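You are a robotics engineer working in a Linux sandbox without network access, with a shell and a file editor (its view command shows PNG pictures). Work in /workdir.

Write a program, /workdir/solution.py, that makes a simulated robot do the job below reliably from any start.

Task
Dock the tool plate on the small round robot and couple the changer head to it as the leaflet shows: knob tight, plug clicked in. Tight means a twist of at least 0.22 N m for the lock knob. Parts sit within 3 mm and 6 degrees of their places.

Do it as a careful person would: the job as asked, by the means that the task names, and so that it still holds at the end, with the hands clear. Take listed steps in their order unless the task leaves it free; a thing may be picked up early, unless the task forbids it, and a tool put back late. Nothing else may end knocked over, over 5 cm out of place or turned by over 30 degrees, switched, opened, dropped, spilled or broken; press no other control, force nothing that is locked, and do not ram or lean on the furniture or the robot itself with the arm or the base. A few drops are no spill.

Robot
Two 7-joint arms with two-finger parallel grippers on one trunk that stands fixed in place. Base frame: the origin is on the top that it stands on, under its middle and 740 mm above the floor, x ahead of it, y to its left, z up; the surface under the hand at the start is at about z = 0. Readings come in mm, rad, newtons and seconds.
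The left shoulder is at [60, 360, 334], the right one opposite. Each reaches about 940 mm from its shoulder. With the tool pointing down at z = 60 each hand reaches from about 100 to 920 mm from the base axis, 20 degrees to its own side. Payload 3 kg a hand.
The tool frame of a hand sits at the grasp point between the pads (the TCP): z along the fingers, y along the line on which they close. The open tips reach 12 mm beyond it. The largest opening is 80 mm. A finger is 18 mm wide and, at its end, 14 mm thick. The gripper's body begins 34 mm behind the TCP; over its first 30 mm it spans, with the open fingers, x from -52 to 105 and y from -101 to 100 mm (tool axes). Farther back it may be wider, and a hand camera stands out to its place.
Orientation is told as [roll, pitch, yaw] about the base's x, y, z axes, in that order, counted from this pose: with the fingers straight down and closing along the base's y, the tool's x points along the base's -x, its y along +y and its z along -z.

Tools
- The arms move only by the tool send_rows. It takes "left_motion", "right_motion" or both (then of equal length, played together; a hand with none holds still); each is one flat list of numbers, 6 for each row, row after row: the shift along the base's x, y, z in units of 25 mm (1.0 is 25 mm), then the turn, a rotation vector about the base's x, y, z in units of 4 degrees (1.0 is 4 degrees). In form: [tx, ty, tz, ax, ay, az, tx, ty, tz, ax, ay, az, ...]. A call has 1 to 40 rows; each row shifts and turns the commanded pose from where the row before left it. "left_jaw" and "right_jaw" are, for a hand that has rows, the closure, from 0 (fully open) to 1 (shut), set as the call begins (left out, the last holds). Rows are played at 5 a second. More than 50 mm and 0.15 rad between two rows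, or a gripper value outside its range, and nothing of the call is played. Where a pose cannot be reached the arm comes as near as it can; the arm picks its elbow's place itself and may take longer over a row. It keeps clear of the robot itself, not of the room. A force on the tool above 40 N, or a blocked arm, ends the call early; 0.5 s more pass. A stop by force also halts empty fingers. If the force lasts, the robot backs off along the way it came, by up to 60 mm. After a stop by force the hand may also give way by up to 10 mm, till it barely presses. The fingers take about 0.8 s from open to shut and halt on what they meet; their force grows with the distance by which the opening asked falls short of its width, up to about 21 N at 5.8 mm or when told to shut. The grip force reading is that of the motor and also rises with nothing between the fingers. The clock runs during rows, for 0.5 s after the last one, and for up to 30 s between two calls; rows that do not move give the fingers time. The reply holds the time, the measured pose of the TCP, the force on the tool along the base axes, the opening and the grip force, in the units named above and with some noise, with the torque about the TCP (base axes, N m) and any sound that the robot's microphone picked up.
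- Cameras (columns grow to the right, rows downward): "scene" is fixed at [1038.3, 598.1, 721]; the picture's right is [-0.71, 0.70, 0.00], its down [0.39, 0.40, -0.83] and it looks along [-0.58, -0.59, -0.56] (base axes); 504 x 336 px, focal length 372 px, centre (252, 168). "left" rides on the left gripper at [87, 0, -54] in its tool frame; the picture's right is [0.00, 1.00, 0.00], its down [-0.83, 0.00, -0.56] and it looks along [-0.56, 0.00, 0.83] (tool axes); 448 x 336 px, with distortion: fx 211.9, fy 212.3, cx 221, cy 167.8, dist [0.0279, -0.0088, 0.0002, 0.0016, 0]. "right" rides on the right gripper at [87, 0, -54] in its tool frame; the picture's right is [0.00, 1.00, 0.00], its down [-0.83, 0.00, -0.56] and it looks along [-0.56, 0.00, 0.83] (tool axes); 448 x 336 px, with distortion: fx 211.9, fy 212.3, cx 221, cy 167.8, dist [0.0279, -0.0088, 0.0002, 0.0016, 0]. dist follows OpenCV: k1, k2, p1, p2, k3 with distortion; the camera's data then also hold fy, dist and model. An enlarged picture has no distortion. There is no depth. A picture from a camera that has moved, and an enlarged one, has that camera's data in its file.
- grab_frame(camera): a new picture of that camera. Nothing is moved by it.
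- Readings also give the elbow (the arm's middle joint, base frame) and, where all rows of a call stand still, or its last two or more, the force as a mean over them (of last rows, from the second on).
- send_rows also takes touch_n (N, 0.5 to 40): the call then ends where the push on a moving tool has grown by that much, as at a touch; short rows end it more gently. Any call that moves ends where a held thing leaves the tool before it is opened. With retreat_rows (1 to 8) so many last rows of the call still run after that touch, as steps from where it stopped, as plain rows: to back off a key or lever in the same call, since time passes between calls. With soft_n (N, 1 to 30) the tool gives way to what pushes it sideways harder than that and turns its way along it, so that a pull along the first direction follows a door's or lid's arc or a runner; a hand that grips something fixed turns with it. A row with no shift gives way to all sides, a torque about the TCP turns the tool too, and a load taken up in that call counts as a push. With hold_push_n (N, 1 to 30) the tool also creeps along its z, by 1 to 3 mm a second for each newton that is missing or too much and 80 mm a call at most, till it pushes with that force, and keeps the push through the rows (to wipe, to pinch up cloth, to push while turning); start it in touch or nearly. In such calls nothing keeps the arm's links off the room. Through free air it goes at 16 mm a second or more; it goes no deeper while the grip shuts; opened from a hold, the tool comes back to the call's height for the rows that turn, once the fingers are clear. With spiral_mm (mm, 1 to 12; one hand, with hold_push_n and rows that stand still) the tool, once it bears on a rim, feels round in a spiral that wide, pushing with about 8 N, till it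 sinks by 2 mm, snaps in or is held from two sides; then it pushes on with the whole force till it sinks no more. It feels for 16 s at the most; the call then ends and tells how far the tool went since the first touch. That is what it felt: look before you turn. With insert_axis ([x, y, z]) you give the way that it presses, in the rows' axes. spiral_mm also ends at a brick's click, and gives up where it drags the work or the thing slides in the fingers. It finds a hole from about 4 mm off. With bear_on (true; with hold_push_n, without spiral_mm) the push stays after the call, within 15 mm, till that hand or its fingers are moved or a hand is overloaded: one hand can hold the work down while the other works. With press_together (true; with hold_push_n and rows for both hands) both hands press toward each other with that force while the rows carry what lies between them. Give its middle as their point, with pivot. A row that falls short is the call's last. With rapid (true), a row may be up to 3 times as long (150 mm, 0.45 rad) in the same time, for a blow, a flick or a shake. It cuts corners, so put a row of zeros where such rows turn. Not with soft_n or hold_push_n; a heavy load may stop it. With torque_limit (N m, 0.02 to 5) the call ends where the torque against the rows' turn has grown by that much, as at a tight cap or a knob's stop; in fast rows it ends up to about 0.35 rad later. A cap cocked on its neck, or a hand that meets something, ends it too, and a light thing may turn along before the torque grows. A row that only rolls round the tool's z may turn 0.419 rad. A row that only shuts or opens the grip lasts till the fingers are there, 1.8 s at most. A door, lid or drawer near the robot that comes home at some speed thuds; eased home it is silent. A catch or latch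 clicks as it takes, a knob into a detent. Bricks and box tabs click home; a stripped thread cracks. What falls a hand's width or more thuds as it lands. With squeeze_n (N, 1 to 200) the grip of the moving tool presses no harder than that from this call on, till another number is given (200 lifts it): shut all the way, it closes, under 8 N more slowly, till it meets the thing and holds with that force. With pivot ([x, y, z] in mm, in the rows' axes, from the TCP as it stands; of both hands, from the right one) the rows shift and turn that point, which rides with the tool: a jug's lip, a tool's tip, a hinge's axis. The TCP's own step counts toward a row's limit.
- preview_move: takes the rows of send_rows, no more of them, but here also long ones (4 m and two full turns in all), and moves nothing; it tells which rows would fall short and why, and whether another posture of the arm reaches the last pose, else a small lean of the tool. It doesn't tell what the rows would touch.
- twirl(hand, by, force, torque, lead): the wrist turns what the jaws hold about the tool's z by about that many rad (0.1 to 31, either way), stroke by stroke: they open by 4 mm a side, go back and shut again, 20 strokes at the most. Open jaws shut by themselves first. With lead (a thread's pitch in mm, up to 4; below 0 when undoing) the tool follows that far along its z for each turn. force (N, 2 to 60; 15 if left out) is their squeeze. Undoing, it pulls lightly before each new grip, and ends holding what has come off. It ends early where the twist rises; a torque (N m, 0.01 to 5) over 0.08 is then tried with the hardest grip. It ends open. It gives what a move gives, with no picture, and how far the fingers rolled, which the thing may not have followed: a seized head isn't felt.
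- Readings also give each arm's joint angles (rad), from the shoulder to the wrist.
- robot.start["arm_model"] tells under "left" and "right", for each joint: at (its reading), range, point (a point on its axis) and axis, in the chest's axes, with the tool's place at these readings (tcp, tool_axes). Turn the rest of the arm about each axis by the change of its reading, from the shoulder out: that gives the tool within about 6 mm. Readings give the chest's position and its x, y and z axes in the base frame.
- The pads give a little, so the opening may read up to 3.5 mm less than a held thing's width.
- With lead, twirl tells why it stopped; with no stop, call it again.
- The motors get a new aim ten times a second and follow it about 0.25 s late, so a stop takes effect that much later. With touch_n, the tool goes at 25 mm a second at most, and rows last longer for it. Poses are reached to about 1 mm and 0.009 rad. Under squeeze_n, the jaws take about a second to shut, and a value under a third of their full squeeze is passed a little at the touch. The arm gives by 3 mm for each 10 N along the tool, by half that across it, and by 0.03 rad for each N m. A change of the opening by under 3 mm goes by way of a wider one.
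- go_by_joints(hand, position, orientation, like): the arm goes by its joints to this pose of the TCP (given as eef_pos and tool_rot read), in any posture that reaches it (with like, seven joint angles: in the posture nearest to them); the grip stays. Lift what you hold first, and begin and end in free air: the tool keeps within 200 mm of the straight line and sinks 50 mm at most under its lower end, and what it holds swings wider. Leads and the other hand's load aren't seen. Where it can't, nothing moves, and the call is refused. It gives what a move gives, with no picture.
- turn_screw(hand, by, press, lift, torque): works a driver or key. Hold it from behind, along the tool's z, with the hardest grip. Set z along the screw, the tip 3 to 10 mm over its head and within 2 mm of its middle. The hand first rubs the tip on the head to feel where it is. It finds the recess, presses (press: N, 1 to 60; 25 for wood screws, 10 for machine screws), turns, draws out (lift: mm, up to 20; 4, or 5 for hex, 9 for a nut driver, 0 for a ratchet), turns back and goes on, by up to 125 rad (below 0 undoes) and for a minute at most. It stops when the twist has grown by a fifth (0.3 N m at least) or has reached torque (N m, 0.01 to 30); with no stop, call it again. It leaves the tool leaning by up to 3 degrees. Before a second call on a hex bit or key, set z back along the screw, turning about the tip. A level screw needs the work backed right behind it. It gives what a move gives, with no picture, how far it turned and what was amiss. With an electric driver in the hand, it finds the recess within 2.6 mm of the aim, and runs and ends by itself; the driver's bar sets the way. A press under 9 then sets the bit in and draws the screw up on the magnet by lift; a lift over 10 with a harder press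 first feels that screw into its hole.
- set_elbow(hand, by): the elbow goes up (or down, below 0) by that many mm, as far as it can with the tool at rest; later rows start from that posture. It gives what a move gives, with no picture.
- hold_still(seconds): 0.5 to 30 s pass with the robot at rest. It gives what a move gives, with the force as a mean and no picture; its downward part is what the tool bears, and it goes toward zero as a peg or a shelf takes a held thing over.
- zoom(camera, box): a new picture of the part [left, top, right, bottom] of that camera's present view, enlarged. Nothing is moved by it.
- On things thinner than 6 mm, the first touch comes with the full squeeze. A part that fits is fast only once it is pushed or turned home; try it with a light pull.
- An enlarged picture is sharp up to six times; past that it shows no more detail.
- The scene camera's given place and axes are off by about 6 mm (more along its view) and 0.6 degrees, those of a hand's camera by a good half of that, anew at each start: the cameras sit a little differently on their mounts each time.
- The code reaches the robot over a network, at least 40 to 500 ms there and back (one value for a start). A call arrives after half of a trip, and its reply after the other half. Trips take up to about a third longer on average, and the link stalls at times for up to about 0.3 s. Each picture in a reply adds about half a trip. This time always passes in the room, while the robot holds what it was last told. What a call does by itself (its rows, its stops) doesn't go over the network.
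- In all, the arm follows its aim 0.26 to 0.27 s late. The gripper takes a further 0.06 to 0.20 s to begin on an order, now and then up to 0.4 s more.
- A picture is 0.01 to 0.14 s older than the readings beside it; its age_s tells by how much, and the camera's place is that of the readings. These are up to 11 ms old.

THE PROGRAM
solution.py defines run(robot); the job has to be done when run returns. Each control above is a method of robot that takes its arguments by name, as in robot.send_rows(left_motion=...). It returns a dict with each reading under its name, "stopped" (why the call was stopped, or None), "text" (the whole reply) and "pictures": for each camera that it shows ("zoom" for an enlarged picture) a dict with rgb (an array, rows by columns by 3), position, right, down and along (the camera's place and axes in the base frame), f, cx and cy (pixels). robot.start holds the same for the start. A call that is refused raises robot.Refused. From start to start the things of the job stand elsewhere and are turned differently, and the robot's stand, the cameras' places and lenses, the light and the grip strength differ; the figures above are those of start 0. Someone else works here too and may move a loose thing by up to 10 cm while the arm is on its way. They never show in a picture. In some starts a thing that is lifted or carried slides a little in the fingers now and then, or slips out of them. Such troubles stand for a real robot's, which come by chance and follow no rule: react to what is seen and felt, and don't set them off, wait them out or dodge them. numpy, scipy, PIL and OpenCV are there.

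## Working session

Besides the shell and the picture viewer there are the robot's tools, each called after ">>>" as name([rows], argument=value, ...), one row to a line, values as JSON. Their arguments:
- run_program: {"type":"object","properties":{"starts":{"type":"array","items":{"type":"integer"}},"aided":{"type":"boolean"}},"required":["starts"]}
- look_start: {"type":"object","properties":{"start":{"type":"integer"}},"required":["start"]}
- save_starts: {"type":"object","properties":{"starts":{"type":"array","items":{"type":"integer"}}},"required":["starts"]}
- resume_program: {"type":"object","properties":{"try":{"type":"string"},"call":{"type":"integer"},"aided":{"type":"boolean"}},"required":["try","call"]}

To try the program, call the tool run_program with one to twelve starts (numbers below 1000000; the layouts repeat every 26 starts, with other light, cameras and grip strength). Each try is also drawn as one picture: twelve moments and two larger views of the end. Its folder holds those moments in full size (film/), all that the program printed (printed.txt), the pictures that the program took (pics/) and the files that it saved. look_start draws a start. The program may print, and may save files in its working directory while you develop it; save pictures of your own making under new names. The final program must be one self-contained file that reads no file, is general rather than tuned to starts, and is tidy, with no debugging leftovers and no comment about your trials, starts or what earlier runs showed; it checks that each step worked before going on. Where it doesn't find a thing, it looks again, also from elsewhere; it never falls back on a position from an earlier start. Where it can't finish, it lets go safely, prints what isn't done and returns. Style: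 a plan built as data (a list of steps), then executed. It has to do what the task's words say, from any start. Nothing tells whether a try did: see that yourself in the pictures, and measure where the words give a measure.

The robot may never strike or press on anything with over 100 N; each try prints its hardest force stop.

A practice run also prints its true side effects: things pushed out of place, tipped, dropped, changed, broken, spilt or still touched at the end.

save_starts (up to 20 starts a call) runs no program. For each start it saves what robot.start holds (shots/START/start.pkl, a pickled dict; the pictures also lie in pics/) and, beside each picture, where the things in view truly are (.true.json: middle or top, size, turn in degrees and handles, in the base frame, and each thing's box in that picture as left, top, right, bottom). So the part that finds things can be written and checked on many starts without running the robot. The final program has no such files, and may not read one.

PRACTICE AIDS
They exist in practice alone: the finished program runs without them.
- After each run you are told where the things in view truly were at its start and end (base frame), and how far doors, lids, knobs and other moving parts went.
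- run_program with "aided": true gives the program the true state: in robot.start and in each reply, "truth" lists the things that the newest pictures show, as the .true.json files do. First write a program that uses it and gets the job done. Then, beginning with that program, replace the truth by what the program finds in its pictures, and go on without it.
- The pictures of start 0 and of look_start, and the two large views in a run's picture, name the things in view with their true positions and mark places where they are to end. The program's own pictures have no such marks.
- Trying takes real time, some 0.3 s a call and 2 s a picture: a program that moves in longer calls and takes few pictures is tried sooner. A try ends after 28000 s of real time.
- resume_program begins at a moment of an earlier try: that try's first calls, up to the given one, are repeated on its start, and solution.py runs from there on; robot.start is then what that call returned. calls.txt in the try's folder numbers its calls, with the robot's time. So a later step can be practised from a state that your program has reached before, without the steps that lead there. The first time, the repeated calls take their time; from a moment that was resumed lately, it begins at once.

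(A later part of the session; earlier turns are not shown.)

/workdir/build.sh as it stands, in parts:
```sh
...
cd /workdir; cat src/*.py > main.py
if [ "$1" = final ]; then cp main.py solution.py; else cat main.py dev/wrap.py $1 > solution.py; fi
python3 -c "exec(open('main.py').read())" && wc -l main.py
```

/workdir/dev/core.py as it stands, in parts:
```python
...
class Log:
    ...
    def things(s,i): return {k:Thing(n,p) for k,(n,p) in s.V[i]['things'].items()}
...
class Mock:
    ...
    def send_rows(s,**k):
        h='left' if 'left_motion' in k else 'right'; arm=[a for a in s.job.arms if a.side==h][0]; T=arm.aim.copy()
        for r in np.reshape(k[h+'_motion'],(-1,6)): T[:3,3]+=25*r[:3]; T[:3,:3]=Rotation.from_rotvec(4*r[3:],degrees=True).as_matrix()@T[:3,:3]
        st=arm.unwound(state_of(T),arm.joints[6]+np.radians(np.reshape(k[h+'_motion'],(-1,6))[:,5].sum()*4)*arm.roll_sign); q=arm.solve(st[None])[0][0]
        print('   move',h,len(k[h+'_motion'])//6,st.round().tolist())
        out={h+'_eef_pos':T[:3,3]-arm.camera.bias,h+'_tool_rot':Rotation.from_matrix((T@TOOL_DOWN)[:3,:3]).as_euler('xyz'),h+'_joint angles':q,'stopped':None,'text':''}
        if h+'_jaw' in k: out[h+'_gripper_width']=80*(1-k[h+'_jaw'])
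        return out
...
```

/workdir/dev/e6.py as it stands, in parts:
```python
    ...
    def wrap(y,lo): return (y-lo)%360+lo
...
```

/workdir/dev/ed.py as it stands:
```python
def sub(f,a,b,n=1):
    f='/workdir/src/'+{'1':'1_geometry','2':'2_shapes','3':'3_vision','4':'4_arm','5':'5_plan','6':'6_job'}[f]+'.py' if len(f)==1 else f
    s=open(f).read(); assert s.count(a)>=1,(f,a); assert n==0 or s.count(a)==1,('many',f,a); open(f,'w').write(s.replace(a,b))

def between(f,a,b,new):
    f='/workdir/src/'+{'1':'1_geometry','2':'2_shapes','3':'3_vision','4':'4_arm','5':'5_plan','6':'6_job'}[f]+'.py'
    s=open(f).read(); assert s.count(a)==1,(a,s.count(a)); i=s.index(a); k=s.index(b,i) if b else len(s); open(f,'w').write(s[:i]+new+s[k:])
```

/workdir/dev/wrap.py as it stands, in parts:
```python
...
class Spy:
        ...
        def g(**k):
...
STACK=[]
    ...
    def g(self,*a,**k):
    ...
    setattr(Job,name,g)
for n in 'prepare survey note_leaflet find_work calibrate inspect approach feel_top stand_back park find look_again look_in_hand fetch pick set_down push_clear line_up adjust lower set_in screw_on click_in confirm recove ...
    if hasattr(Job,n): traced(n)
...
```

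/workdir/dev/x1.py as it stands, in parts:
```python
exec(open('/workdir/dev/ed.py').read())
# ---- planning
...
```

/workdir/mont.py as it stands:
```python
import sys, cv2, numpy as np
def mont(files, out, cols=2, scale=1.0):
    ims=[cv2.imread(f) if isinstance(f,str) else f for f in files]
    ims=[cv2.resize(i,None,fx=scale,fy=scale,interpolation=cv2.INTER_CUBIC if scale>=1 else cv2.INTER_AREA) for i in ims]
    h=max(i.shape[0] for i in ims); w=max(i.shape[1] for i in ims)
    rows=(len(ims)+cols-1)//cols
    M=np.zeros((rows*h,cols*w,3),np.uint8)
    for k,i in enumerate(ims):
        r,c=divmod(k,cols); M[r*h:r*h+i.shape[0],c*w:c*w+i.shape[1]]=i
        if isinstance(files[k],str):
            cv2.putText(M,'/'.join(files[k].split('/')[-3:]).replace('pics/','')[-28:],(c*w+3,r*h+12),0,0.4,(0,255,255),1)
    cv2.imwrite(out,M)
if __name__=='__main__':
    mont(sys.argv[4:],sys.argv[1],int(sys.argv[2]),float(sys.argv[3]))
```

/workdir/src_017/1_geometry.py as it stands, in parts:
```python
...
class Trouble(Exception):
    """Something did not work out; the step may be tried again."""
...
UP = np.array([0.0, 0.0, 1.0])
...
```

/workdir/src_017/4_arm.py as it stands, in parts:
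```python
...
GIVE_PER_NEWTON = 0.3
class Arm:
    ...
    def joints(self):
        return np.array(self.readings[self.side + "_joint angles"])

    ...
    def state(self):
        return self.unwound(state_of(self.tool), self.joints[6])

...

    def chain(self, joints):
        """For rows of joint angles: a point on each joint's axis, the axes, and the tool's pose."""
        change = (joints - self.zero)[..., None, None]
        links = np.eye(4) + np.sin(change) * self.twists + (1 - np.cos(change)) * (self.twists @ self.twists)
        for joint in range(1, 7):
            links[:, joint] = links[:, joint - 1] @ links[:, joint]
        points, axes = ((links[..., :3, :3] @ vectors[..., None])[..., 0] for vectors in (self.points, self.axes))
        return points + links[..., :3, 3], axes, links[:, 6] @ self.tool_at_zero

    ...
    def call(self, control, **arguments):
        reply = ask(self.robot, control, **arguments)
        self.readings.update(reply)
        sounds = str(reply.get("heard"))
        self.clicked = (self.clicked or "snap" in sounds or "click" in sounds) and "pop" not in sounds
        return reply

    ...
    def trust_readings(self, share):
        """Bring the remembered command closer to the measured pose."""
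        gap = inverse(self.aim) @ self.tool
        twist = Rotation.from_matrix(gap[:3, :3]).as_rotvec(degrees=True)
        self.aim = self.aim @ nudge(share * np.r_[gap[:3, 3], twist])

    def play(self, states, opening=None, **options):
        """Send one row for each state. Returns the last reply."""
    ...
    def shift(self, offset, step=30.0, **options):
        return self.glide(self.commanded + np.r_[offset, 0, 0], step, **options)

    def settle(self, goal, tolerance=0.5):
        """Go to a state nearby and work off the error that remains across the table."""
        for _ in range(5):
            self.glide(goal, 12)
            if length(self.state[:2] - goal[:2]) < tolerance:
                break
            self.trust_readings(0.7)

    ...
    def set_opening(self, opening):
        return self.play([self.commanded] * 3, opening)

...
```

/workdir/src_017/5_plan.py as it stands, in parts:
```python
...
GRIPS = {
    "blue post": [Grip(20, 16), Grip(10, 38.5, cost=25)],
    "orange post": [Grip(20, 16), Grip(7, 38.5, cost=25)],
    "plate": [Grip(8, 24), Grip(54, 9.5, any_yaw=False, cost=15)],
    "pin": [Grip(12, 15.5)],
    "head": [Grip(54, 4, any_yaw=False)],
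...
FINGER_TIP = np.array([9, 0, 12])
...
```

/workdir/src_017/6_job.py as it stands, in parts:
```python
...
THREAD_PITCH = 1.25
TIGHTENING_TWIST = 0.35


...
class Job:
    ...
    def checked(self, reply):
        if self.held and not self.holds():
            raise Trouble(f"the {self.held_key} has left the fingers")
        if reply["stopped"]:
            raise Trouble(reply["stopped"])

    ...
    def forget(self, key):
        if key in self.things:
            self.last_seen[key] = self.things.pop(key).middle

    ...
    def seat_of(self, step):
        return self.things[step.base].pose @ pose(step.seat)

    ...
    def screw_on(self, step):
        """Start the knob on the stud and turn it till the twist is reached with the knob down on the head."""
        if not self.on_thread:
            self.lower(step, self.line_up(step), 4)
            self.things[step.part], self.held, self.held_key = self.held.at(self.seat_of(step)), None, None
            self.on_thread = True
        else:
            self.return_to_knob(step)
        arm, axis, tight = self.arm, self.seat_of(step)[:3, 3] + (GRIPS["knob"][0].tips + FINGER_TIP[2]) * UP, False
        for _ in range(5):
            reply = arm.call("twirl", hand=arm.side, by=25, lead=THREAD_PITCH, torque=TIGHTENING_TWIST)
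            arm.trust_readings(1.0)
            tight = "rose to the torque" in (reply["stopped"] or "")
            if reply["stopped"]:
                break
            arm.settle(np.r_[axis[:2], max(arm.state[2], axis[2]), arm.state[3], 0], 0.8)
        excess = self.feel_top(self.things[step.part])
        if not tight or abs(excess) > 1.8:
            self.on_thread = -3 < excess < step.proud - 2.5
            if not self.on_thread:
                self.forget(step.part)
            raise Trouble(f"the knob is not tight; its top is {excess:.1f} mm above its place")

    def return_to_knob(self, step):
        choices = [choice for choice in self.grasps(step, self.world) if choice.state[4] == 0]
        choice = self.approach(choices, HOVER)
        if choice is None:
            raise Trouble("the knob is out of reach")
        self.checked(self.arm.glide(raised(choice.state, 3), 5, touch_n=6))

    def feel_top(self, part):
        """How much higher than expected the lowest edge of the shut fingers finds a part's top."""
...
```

```bash
cd /workdir && grep -n -A9 "feel_top knob" runs/017_start71/dev.txt | cut -c1-150; grep -n "twirl" -A6 runs/017_start71/calls.txt | tail -8; grep -A6 "feel_top knob" runs/017_start33/dev.txt | cut -c1-150;  grep -n "twirl" -A5 runs/017_start33/calls.txt | tail -6
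cat > solution.py <<'E'
import numpy as np
def run(robot):
    s=robot.start; h=min(('left','right'),key=lambda h:abs(s[h+'_eef_pos'][2]-251)+abs(s[h+'_gripper_width']))
    def rows(r,**k): return robot.send_rows(**{h+'_motion':[float(x) for x in np.ravel(r)]},**{(h+'_'+a if a=='jaw' else a):b for a,b in k.items()})
    def turn():
        t=robot.grab_frame(camera=h).get('truth') or []
        return [(x.get('turn'),x['centre'][2]) if 'turn' in x else x for x in t if 'knob' in str(x.get('name',x))]
    r=rows([[0]*6]*4,jaw=0.3); dz=181-r[h+'_eef_pos'][2]
    r=rows([[0,0,dz/25/8,0,0,0]]*8); r=rows([[0]*6]*6,jaw=1.0)
    print(h,r[h+'_eef_pos'],r[h+'_gripper_width'],r[h+'_ft_torque'],turn())
    for sign,n in ((-1,5),(1,16)):
        for i in range(n):
            r=rows([[0,0,0,0,0,sign*0.15],[0]*6,[0]*6,[0]*6])
            print(sign,'yaw %.1f'%np.degrees(r[h+'_tool_rot'][2]),'tz',r[h+'_ft_torque'][2],turn())
            if sign<0 and abs(r[h+'_ft_torque'][2])>0.24: break
E
python3 -c "
import pickle;L=pickle.load(open('runs/017_start71/log.pkl','rb'));print([x for x in L['views'][-1]['truth'] if 'knob' in str(x)])"
```

```text
404: 552.1   feel_top knob@[430.0, -149.5, 166.0] y-90.0 t0.0 s0.76
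405- 552.1       send_ r 4 {} [429.5, -147.7, 215.2] [-0.2, -0.6, 93.8] F [0.5, 0.1, -0.1] w 53.3 q   
406- 553.5       send_ r 3 {'right_jaw': 0.99} [429.9, -148.6, 215.2] [0.1, -0.6, 93.8] F [-0.2, 0.4, 0.6] w 0.1 q   
407- 554.7       send_ r 17 {'touch_n': 3} [429.6, -148.1, 196.5] [0.1, -0.6, 93.8] F [0.8, -0.1, 0.2] w 0.1 q [0.4, -0.1, 0.2, 2.6, 0.1, 0.7, -1.2] T
408- 558.4       send_ r 3 {} [429.2, -149.3, 250.5] [0.0, -0.6, 93.8] F [-0.1, -0.3, 0.6] w 0.1 q   
409- 559.6   => feel_top 0.49 cpu 0.0
410- 559.6  => screw_on  cpu 4.6
411- 559.6  click_in plug
412- 559.6   line_up plug
413- 559.6    fetch plug
241-241 505.7 s send_rows
242:242 552.1 s twirl
243-243 553.5 s send_rows
244-244 554.7 s send_rows
245-245 558.4 s send_rows
246-246 559.6 s send_rows
247-247 560.9 s preview_move
248-248 563.4 s send_rows
 641.5   feel_top knob@[339.2, -85.0, 166.0] y-44.9 t0.0 s0.73
 641.5       send_ r 4 {} [339.1, -84.2, 214.7] [0.2, 0.0, 79.3] F [-0.6, -1.1, -0.5] w 54.3 q   
 642.9       send_ r 3 {'right_jaw': 0.99} [339.1, -84.3, 214.5] [0.2, 0.1, 79.3] F [-0.5, 0.3, 0.3] w 0.0 q   
 644.7       send_ r 17 {'touch_n': 3} [339.1, -84.6, 196.1] [0.2, 0.1, 79.3] F [0.3, 0.2, 0.4] w 0.0 q [0.4, -0.2, 0.4, 2.7, 0.2, 0.7, -0.7] TOUCH 
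 648.3       send_ r 3 {} [338.7, -84.2, 251.3] [-0.3, 0.0, 79.3] F [0.4, -1.1, 0.3] w 0.0 q   
 649.5   => feel_top 0.10 cpu 0.0
 649.5  => screw_on  cpu 21.4
290:290 641.5 s twirl
291-291 642.9 s send_rows
292-292 644.7 s send_rows
293-293 648.3 s send_rows
294-294 649.5 s send_rows
295-295 655.5 s preview_move
[{'name': 'lock knob', 'centre': [431.0, -149.0, 175.0], 'size': [36.0, 36.0, 18.0], 'yaw': 53.0, 'tilt': 0, 'foot_top_z': [166.0, 184.0]}]
```

```bash
cd /workdir && sed -i "s/return \[(x.get('turn'),x\['centre'\]\[2\]) if 'turn' in x else x for x in t if 'knob' in str(x.get('name',x))\]/return [x['yaw'] for x in t if 'knob' in x['name']]/" solution.py && grep -n "return" solution.py
```

```text
4:    def rows(r,**k): return robot.send_rows(**{h+'_motion':[float(x) for x in np.ravel(r)]},**{(h+'_'+a if a=='jaw' else a):b for a,b in k.items()})
7:        return [x['yaw'] for x in t if 'knob' in x['name']]
```

>>> resume_program(try="017_start71", call=246, aided=true)

```text
start 71: the program ran to its end; ended at 600 s after 46 calls; force stops 0; side effects: cd knob is still touched; picture: runs/018_start71/film.png
truly, at the start (base frame, mm): blue rest post middle [493.0, 38.0, 25.0], turned -92.0 degrees; orange rest post middle [338.0, 36.0, 25.0], turned -80.0 degrees; oval tool plate middle [339.0, -366.0, 27.0], turned 76.0 degrees; changer head middle [571.0, -404.0, 13.0], turned 94.0 degrees; lock knob middle [273.0, 84.0, 9.0], turned 81.0 degrees; code plug middle [482.0, 243.0, 22.0], turned 159.0 degrees; leaflet middle [718.0, 42.0, 133.0], turned -80.0 degrees; small round robot middle [430.0, -150.0, 50.0], turned -90.0 degrees
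truly, at the end (base frame, mm): oval tool plate middle [431.0, -150.0, 152.0], turned -86.0 degrees; guide pin middle [447.0, -168.0, 147.0], turned -134.0 degrees; changer head middle [431.0, -147.0, 154.0], turned -86.0 degrees; lock knob middle [431.0, -149.0, 176.0], turned -91.0 degrees; code plug middle [482.0, 243.0, 22.0], turned 159.0 degrees; small round robot middle [430.0, -150.0, 50.0], turned -90.0 degrees; leaflet middle [718.0, 42.0, 133.0], turned -80.0 degrees; peg holder middle [410.0, 120.0, 9.0], turned -90.0 degrees
right [430.6, -149.4, 181.2] 35.3 [0.0, 0.04, 0.01] [-95.0]
-1 yaw 88.5 tz -0.02 [-96.0]
-1 yaw 88.1 tz 0.02 [-96.0]
-1 yaw 87.5 tz 0.02 [-97.0]
-1 yaw 87.2 tz 0.11 [-97.0]
-1 yaw 86.4 tz 0.16 [-98.0]
1 yaw 86.8 tz -0.04 [-97.0]
1 yaw 87.2 tz -0.06 [-97.0]
1 yaw 87.6 tz -0.06 [-96.0]
1 yaw 88.2 tz -0.04 [-96.0]
1 yaw 88.8 tz -0.08 [-95.0]
1 yaw 89.8 tz -0.14 [-94.0]
1 yaw 90.1 tz -0.17 [-94.0]
1 yaw 90.8 tz -0.2 [-93.0]
1 yaw 91.4 tz -0.17 [-93.0]
1 yaw 91.7 tz -0.2 [-93.0]
1 yaw 92.4 tz -0.17 [-92.0]
1 yaw 93.1 tz -0.22 [-92.0]
1 yaw 93.7 tz -0.18 [-92.0]
1 yaw 94.3 tz -0.22 [-91.0]
1 yaw 95.0 tz -0.21 [-91.0]
1 yaw 95.6 tz -0.2 [-91.0]
```

```bash
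cd /workdir && python3 - <<'E'
s=open('solution.py').read()
s=s.replace("return [x['yaw'] for x in t if 'knob' in x['name']]","return [(x['name'][-4:],x['yaw'],x['tilt']) for x in t if x['name'][-4:] in ('knob','head')]")
s=s.replace("((-1,5),(1,16))","((-1,22),)").replace("sign*0.15","sign*0.25").replace(">0.24",">0.6")
open('solution.py','w').write(s)
E
```

```text
(no output)
```

>>> resume_program(try="017_start71", call=246, aided=true)

```text
start 71: the program ran to its end; ended at 601 s after 48 calls; force stops 0; side effects: cd knob is still touched; picture: runs/019_start71/film.png
truly, at the start (base frame, mm): blue rest post middle [493.0, 38.0, 25.0], turned -92.0 degrees; orange rest post middle [338.0, 36.0, 25.0], turned -80.0 degrees; oval tool plate middle [339.0, -366.0, 27.0], turned 76.0 degrees; changer head middle [571.0, -404.0, 13.0], turned 94.0 degrees; lock knob middle [273.0, 84.0, 9.0], turned 81.0 degrees; code plug middle [482.0, 243.0, 22.0], turned 159.0 degrees; leaflet middle [718.0, 42.0, 133.0], turned -80.0 degrees; small round robot middle [430.0, -150.0, 50.0], turned -90.0 degrees
truly, at the end (base frame, mm): blue rest post middle [433.0, -112.0, 114.0], turned -103.0 degrees; oval tool plate middle [430.0, -150.0, 154.0], turned -99.0 degrees; guide pin middle [442.0, -171.0, 149.0], turned -147.0 degrees; changer head middle [431.0, -147.0, 156.0], turned -99.0 degrees; lock knob middle [430.0, -150.0, 178.0], turned -107.0 degrees; code plug middle [482.0, 243.0, 22.0], turned 159.0 degrees; small round robot middle [430.0, -150.0, 50.0], turned -90.0 degrees; leaflet middle [718.0, 42.0, 133.0], turned -80.0 degrees; peg holder middle [410.0, 120.0, 9.0], turned -90.0 degrees
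right [430.4, -148.8, 180.9] 35.3 [0.0, 0.06, 0.02] [('head', -89.0, 0), ('knob', -95.0, 0)]
-1 yaw 88.4 tz 0.04 [('head', -90.0, 0), ('knob', -96.0, 0)]
-1 yaw 87.5 tz 0.05 [('head', -91.0, 0), ('knob', -97.0, 0)]
-1 yaw 86.5 tz 0.13 [('head', -92.0, 0), ('knob', -98.0, 0)]
-1 yaw 85.5 tz 0.19 [('head', -92.0, 0), ('knob', -98.0, 0)]
-1 yaw 84.9 tz 0.21 [('head', -93.0, 0), ('knob', -99.0, 0)]
-1 yaw 83.5 tz 0.23 [('head', -94.0, 0), ('knob', -100.0, 0)]
-1 yaw 82.7 tz 0.24 [('head', -95.0, 0), ('knob', -101.0, 0)]
-1 yaw 81.6 tz 0.28 [('head', -96.0, 0), ('knob', -102.0, 0)]
-1 yaw 80.8 tz 0.26 [('head', -96.0, 0), ('knob', -103.0, 0)]
-1 yaw 79.7 tz 0.27 [('head', -97.0, 0), ('knob', -104.0, 0)]
-1 yaw 78.6 tz 0.28 [('head', -98.0, 1), ('knob', -105.0, 1)]
-1 yaw 77.8 tz 0.32 [('head', -98.0, 0), ('knob', -105.0, 0)]
-1 yaw 76.8 tz 0.25 [('head', -98.0, 0), ('knob', -106.0, 0)]
-1 yaw 75.8 tz 0.33 [('head', -99.0, 0), ('knob', -106.0, 0)]
-1 yaw 74.9 tz 0.35 [('head', -99.0, 1), ('knob', -106.0, 1)]
-1 yaw 73.9 tz 0.32 [('head', -99.0, 1), ('knob', -107.0, 1)]
-1 yaw 72.9 tz 0.33 [('head', -99.0, 0), ('knob', -107.0, 0)]
-1 yaw 71.9 tz 0.3 [('head', -99.0, 0), ('knob', -107.0, 0)]
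-1 yaw 71.0 tz 0.33 [('head', -99.0, 0), ('knob', -107.0, 0)]
-1 yaw 70.0 tz 0.34 [('head', -99.0, 0), ('knob', -107.0, 0)]
-1 yaw 69.0 tz 0.3 [('head', -99.0, 0), ('knob', -107.0, 0)]
-1 yaw 67.9 tz 0.3 [('head', -99.0, 0), ('knob', -107.0, 0)]
```

```bash
cd /workdir && cat > solution.py <<'E'
import numpy as np
def run(robot):
    s=robot.start; h='right'
    def turn():
        out={}
        for c in (h,'scene'):
            for x in robot.grab_frame(camera=c).get('truth') or []:
                if x['name'][-4:] in ('knob','head','late'): out[x['name'][-4:]]=(x['yaw'],x['centre'][2])
        return out
    print(turn())
    for t in (0.1,0.16,0.22,0.28,0.35,0.35,0.42,0.5,0.6):
        r=robot.twirl(hand=h,by=12,lead=1.25,torque=t)
        print(t,r['stopped'] and r['stopped'][-25:],r.get('heard'),r.get('fingers rolled'),r.get('strokes'),r[h+'_eef_pos'],turn())
E
```

```text
(no output)
```

>>> resume_program(try="017_start71", call=241, aided=true)

```text
start 71: the program ran to its end; ended at 692 s after 29 calls; force stops 0; side effects: none; picture: runs/020_start71/film.png
truly, at the start (base frame, mm): blue rest post middle [493.0, 38.0, 25.0], turned -92.0 degrees; orange rest post middle [338.0, 36.0, 25.0], turned -80.0 degrees; oval tool plate middle [339.0, -366.0, 27.0], turned 76.0 degrees; changer head middle [571.0, -404.0, 13.0], turned 94.0 degrees; lock knob middle [273.0, 84.0, 9.0], turned 81.0 degrees; code plug middle [482.0, 243.0, 22.0], turned 159.0 degrees; leaflet middle [718.0, 42.0, 133.0], turned -80.0 degrees; small round robot middle [430.0, -150.0, 50.0], turned -90.0 degrees
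truly, at the end (base frame, mm): blue rest post middle [430.0, -112.0, 113.0], turned -101.0 degrees; oval tool plate middle [455.0, -147.0, 141.0], turned -122.0 degrees; guide pin middle [478.0, -139.0, 130.0], turned 98.0 degrees; changer head middle [457.0, -144.0, 142.0], turned -122.0 degrees; lock knob middle [459.0, -141.0, 164.0], turned -132.0 degrees; code plug middle [482.0, 243.0, 22.0], turned 159.0 degrees; small round robot middle [430.0, -150.0, 50.0], turned -90.0 degrees; leaflet middle [718.0, 42.0, 133.0], turned -80.0 degrees; peg holder middle [410.0, 120.0, 9.0], turned -90.0 degrees
{'late': (-91.0, 151.0), 'head': (-91.0, 153.0), 'knob': (-89.0, 176.0)}
0.1 e to the torque asked for None 5.411 4 [430.3, -150.6, 184.0] {'late': (-89.0, 151.0), 'head': (-89.0, 153.0), 'knob': (-90.0, 175.0)}
0.16 e to the torque asked for None 0.035 2 [430.3, -150.5, 183.1] {'late': (-91.0, 151.0), 'head': (-91.0, 153.0), 'knob': (-96.0, 175.0)}
0.22 e to the torque asked for None 0.017 2 [430.6, -150.3, 183.1] {'late': (-91.0, 151.0), 'head': (-91.0, 153.0), 'knob': (-97.0, 175.0)}
0.28 e to the torque asked for None 0.017 2 [430.6, -150.5, 183.2] {'late': (-91.0, 151.0), 'head': (-91.0, 153.0), 'knob': (-97.0, 175.0)}
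0.35 e to the torque asked for None 0.279 2 [430.8, -150.3, 184.7] {'late': (-91.0, 151.0), 'head': (-91.0, 153.0), 'knob': (-97.0, 175.0)}
0.35 None None 12.008 6 [429.9, -150.1, 193.6] {'late': (-89.0, 151.0), 'head': (-89.0, 153.0), 'knob': (-99.0, 175.0)}
0.42 the grip shut on nothing None 1.082 2 [432.6, -147.1, 197.1] {'late': (-122.0, 141.0), 'head': (-122.0, 142.0), 'knob': (-132.0, 164.0)}
0.5 re shut, and hold nothing None 0.0 0 [432.6, -147.1, 197.1] {'late': (-122.0, 141.0), 'head': (-122.0, 142.0), 'knob': (-132.0, 164.0)}
0.6 re shut, and hold nothing None 0.0 0 [432.6, -147.1, 197.1] {'late': (-122.0, 141.0), 'head': (-122.0, 142.0), 'knob': (-132.0, 164.0)}
```

```bash
cd /workdir && cat > solution.py <<'E'
import numpy as np
def run(robot):
    h='right'
    def rows(r,**k): return robot.send_rows(**{h+'_motion':[float(x) for x in np.ravel(r)]},**{(h+'_'+a if a=='jaw' else a):b for a,b in k.items()})
    def turn():
        out={}
        for x in robot.grab_frame(camera=h).get('truth') or []:
            if x['name'][-4:] in ('knob','head','late'): out[x['name'][-4:]]=(x['yaw'],x['centre'][2])
        return out
    r=robot.twirl(hand=h,by=12,lead=1.25,torque=0.15); print(r['stopped'],r[h+'_eef_pos'],turn())
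    for rep in range(2):
        d=(np.array([430.3,-149.7,183])-r[h+'_eef_pos'])/25
        r=rows([[*d,0,0,0],[0]*6]); r=rows([[0]*6]*6,jaw=1.0); print('shut',r[h+'_eef_pos'],r[h+'_force'],r[h+'_ft_torque'],r[h+'_grasp_force'],turn())
        r=rows([[0,0,-1.2/25,0,0,0]]*2+[[0]*6]*2); print('push',r[h+'_eef_pos'],r[h+'_force'],r[h+'_ft_torque'])
        for i in range(11):
            r=rows([[0,0,0,0,0,-0.25]]*2+[[0]*6]*2)
            print('yaw %.1f z %.1f'%(np.degrees(r[h+'_tool_rot'][2]),r[h+'_eef_pos'][2]),'F',r[h+'_force'],'tz',r[h+'_ft_torque'][2],turn())
        r=rows([[0]*6]*4,jaw=0.35); print('open',turn())
E
```

```text
(no output)
```

>>> resume_program(try="017_start71", call=241, aided=true)

```text
start 71: the program ran to its end; ended at 598 s after 58 calls; force stops 0; side effects: none; picture: runs/021_start71/film.png
truly, at the start (base frame, mm): blue rest post middle [493.0, 38.0, 25.0], turned -92.0 degrees; orange rest post middle [338.0, 36.0, 25.0], turned -80.0 degrees; oval tool plate middle [339.0, -366.0, 27.0], turned 76.0 degrees; changer head middle [571.0, -404.0, 13.0], turned 94.0 degrees; lock knob middle [273.0, 84.0, 9.0], turned 81.0 degrees; code plug middle [482.0, 243.0, 22.0], turned 159.0 degrees; leaflet middle [718.0, 42.0, 133.0], turned -80.0 degrees; small round robot middle [430.0, -150.0, 50.0], turned -90.0 degrees
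truly, at the end (base frame, mm): blue rest post middle [430.0, -112.0, 113.0], turned -101.0 degrees; oval tool plate middle [430.0, -150.0, 151.0], turned -91.0 degrees; guide pin middle [446.0, -170.0, 146.0], turned -139.0 degrees; changer head middle [431.0, -148.0, 153.0], turned -91.0 degrees; lock knob middle [430.0, -150.0, 175.0], turned -106.0 degrees; code plug middle [482.0, 243.0, 22.0], turned 159.0 degrees; small round robot middle [430.0, -150.0, 50.0], turned -90.0 degrees; leaflet middle [718.0, 42.0, 133.0], turned -80.0 degrees; peg holder middle [410.0, 120.0, 9.0], turned -90.0 degrees
 0.41 {'late': (-96.0, 153.0), 'head': (-96.0, 155.0), 'knob': (-105.0, 177.0)}
yaw 87.8 z 185.6 F [-0.7, -1.7, 11.1] tz 0.41 {'late': (-97.0, 153.0), 'head': (-97.0, 155.0), 'knob': (-106.0, 177.0)}
yaw 85.8 z 185.7 F [-1.1, -2.0, 12.1] tz 0.46 {'late': (-98.0, 153.0), 'head': (-98.0, 155.0), 'knob': (-108.0, 177.0)}
yaw 83.9 z 186.0 F [-1.9, -1.0, 12.3] tz 0.45 {'late': (-98.0, 153.0), 'head': (-98.0, 155.0), 'knob': (-110.0, 177.0)}
yaw 81.9 z 186.1 F [-1.4, -0.9, 11.7] tz 0.54 {'late': (-99.0, 154.0), 'head': (-99.0, 156.0), 'knob': (-112.0, 178.0)}
yaw 79.9 z 186.2 F [-1.5, -1.0, 11.3] tz 0.6 {'late': (-100.0, 154.0), 'head': (-100.0, 156.0), 'knob': (-114.0, 178.0)}
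yaw 78.0 z 186.4 F [-0.8, 0.1, 11.4] tz 0.59 {'late': (-100.0, 154.0), 'head': (-100.0, 156.0), 'knob': (-115.0, 178.0)}
open {'late': (-90.0, 151.0), 'head': (-90.0, 153.0), 'knob': (-105.0, 175.0)}
shut [429.7, -150.3, 178.7] [1.4, 0.0, 2.5] [-0.03, -0.15, -0.01] 29.9 {'late': (-90.0, 151.0), 'head': (-90.0, 153.0), 'knob': (-105.0, 175.0)}
push [430.1, -150.3, 178.6] [-0.4, -0.7, 8.5] [-0.02, -0.06, 0.01]
yaw 75.4 z 178.8 F [0.2, -0.5, 7.3] tz 0.22 {'late': (-92.0, 151.0), 'head': (-92.0, 153.0), 'knob': (-107.0, 175.0)}
yaw 73.7 z 179.1 F [-0.8, -2.5, 10.8] tz 0.42 {'late': (-93.0, 151.0), 'head': (-93.0, 153.0), 'knob': (-108.0, 175.0)}
yaw 71.7 z 179.7 F [-0.5, -3.8, 11.8] tz 0.47 {'late': (-94.0, 152.0), 'head': (-95.0, 154.0), 'knob': (-109.0, 176.0)}
yaw 69.9 z 180.1 F [-2.0, -2.4, 14.3] tz 0.51 {'late': (-96.0, 153.0), 'head': (-96.0, 155.0), 'knob': (-111.0, 177.0)}
yaw 67.8 z 180.9 F [-1.6, -3.0, 13.4] tz 0.51 {'late': (-98.0, 153.0), 'head': (-98.0, 155.0), 'knob': (-113.0, 177.0)}
yaw 65.9 z 181.2 F [-1.8, -3.6, 16.5] tz 0.58 {'late': (-99.0, 154.0), 'head': (-99.0, 156.0), 'knob': (-114.0, 178.0)}
yaw 63.9 z 181.1 F [-1.3, -3.9, 14.4] tz 0.58 {'late': (-100.0, 154.0), 'head': (-100.0, 156.0), 'knob': (-115.0, 178.0)}
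yaw 62.0 z 181.2 F [-4.0, -4.6, 16.1] tz 0.53 {'late': (-100.0, 154.0), 'head': (-100.0, 156.0), 'knob': (-115.0, 178.0)}
yaw 59.8 z 181.3 F [-3.6, -5.7, 16.5] tz 0.58 {'late': (-100.0, 154.0), 'head': (-100.0, 156.0), 'knob': (-115.0, 178.0)}
yaw 58.0 z 181.4 F [-3.0, -6.4, 14.0] tz 0.56 {'late': (-100.0, 154.0), 'head': (-100.0, 156.0), 'knob': (-115.0, 178.0)}
yaw 55.9 z 181.4 F [-6.1, -6.3, 17.0] tz 0.56 {'late': (-100.0, 154.0), 'head': (-100.0, 156.0), 'knob': (-115.0, 178.0)}
open {'late': (-91.0, 151.0), 'head': (-91.0, 153.0), 'knob': (-106.0, 175.0)}
```

```bash
cd /workdir && head -10 runs/021_start71/printed.txt; python3 - <<'E'
exec(open('/workdir/dev/core.py').read())
import os
for r in sorted(glob.glob('runs/017_*')):
    L=Log(os.path.basename(r)); g=[(h,rep[h+'_grasp_force']) for n,h,k,rep in L.L['moves'] if k.get(h+'_jaw')==1.0 and rep[h+'_gripper_width']>30 and rep[h+'_gripper_width']<37]
    tw=[(rep.get('fingers rolled'),rep[h+'_eef_pos'][2]) for n,h,k,rep in L.L['moves'] if n=='twirl']
    print(r[-7:],g[-1:],tw)
E
```

```text
the twist at the wrist rose to the torque asked for [430.0, -149.7, 182.6] {'late': (-91.0, 151.0), 'head': (-91.0, 153.0), 'knob': (-95.0, 175.0)}
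shut [430.9, -149.6, 183.8] [-0.6, 0.0, -0.4] [0.01, -0.05, -0.01] 29.7 {'late': (-91.0, 151.0), 'head': (-91.0, 153.0), 'knob': (-95.0, 175.0)}
push [431.1, -149.6, 183.8] [-2.0, -0.9, 4.2] [-0.03, 0.08, -0.02]
yaw 97.5 z 183.8 F [-1.2, -0.9, 7.2] tz 0.25 {'late': (-92.0, 151.0), 'head': (-92.0, 153.0), 'knob': (-97.0, 175.0)}
yaw 95.4 z 183.9 F [0.0, -0.5, 6.4] tz 0.33 {'late': (-93.0, 151.0), 'head': (-93.0, 153.0), 'knob': (-99.0, 175.0)}
yaw 93.6 z 184.3 F [0.7, -0.3, 6.8] tz 0.38 {'late': (-94.0, 152.0), 'head': (-94.0, 154.0), 'knob': (-100.0, 176.0)}
yaw 91.7 z 184.7 F [1.2, -0.7, 7.0] tz 0.35 {'late': (-94.0, 152.0), 'head': (-94.0, 154.0), 'knob': (-102.0, 176.0)}
yaw 89.5 z 185.2 F [0.4, 0.3, 8.4] tz 0.41 {'late': (-96.0, 153.0), 'head': (-96.0, 155.0), 'knob': (-105.0, 177.0)}
yaw 87.8 z 185.6 F [-0.7, -1.7, 11.1] tz 0.41 {'late': (-97.0, 153.0), 'head': (-97.0, 155.0), 'knob': (-106.0, 177.0)}
yaw 85.8 z 185.7 F [-1.1, -2.0, 12.1] tz 0.46 {'late': (-98.0, 153.0), 'head': (-98.0, 155.0), 'knob': (-108.0, 177.0)}
start33 [('right', 26.9)] [(18.151, 184.3), (15.882, 180.4), (4.276, 182.3)]
start59 [('right', 32.3)] [(19.024, 184.2), (15.708, 181.2), (3.211, 180.7)]
start61 [('left', 39.2)] [(17.279, 185.3), (15.533, 183.0), (5.899, 184.2)]
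start67 [('left', 23.2)] [(19.024, 183.6), (15.708, 180.9), (3.316, 184.2)]
start68 [('right', 43.9)] [(18.326, 185.3), (15.708, 181.2), (4.189, 184.2)]
start69 [('left', 26.5)] [(18.85, 185.2), (15.708, 181.5), (3.316, 181.2)]
start71 [('right', 30.4)] [(18.326, 185.0), (15.708, 181.6), (4.381, 183.7)]
start78 [('right', 31.6)] [(19.024, 183.8), (15.708, 181.5), (3.211, 181.8)]
start80 [('right', 23.9)] [(18.326, 182.3), (15.533, 178.8), (4.398, 181.5)]
start81 [('right', 32.9)] [(18.151, 183.9), (15.708, 179.8), (5.166, 182.5)]
start84 [('left', 31.3)] [(19.024, 183.7), (15.708, 180.0), (4.451, 184.7)]
start86 [('left', 44.2)] [(18.675, 186.5), (15.708, 183.0), (5.114, 184.0)]
```

```bash
cd /workdir && python3 - <<'E'
exec(open('/workdir/dev/ed.py').read())
sub('6','''TIGHTENING_TWIST = 0.35
''','''SNUG_TWIST, LEAST_TWIST, AIMED_TWIST = 0.15, 0.26, 0.35
HOLD_DOWN = 8
''')
between('6','        arm, axis, tight = self.arm','    def return_to_knob','''        arm, axis = self.arm, self.seat_of(step)[:3, 3] + (GRIPS["knob"][0].tips + FINGER_TIP[2]) * UP
        for _ in range(5):
            reply = arm.call("twirl", hand=arm.side, by=25, lead=THREAD_PITCH, torque=SNUG_TWIST)
            arm.trust_readings(1.0)
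            arm.settle(np.r_[axis[:2], axis[2] + 2, arm.easy_yaw(), 0], 0.8)
            if reply["stopped"]:
                break
        twist, excess = self.tighten(), self.feel_top(self.things[step.part])
        if twist < LEAST_TWIST or abs(excess) > 1.8:
            self.on_thread = -3 < excess < step.proud - 2.5
            if not self.on_thread:
                self.forget(step.part)
            raise Trouble(f"the knob bore {twist:.2f} N m, and its top is {excess:.1f} mm above its place")
        print(f"knob: tightened with {twist:.2f} N m")

    def tighten(self):
        """Turn the knob slowly, pressing down so that the plate stays on its posts. Returns the twist that it bore."""
        arm, grip, twists = self.arm, GRIPS["knob"][0], [0.0, 0.0]
        arm.set_opening(0)
        if abs(arm.opening - grip.width) < 4:
            arm.shift(-GIVE_PER_NEWTON * HOLD_DOWN * UP, 1.2)
            while len(twists) < 16 and np.mean(twists[-2:]) < AIMED_TWIST:
                self.checked(arm.play([arm.commanded - [0, 0, 0, 1.5, 0]] * 3))
                twists.append(arm.readings[arm.side + "_ft_torque"][2])
        arm.set_opening(grip.opening)
        arm.trust_readings(1.0)
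        return np.convolve(twists, [0.5, 0.5], "valid").max()

''')
sub('4','''    def chain(self, joints):''','''    def easy_yaw(self):
        """The yaw nearest to the present one that leaves the wrist room to turn either way."""
        wrist = np.clip(self.joints[6], *(self.limits[6] + (0.7, -0.7)))
        return self.state[3] + self.roll_sign * np.degrees(wrist - self.joints[6])

    def chain(self, joints):''')
s=open('dev/wrap.py').read()
s=s.replace("'F',r[h+'_force'],","'F',r[h+'_force'],*(['tz',r[h+'_ft_torque'][2],r[h+'_grasp_force']] if STACK[-1:]==['tighten'] else []),").replace("find_work calibrate","find_work tighten calibrate")
open('dev/wrap.py','w').write(s)
E
./build.sh; grep -n -A32 "def screw_on" src/6_job.py | head -14
```

```text
2038 main.py
487:    def screw_on(self, step):
488-        """Start the knob on the stud and turn it till the twist is reached with the knob down on the head."""
489-        if not self.on_thread:
490-            self.lower(step, self.line_up(step), 4)
491-            self.things[step.part], self.held, self.held_key = self.held.at(self.seat_of(step)), None, None
492-            self.on_thread = True
493-        else:
494-            self.return_to_knob(step)
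495-        arm, axis = self.arm, self.seat_of(step)[:3, 3] + (GRIPS["knob"][0].tips + FINGER_TIP[2]) * UP
496-        for _ in range(5):
497-            reply = arm.call("twirl", hand=arm.side, by=25, lead=THREAD_PITCH, torque=SNUG_TWIST)
498-            arm.trust_readings(1.0)
499-            arm.settle(np.r_[axis[:2], axis[2] + 2, arm.easy_yaw(), 0], 0.8)
500-            if reply["stopped"]:
```

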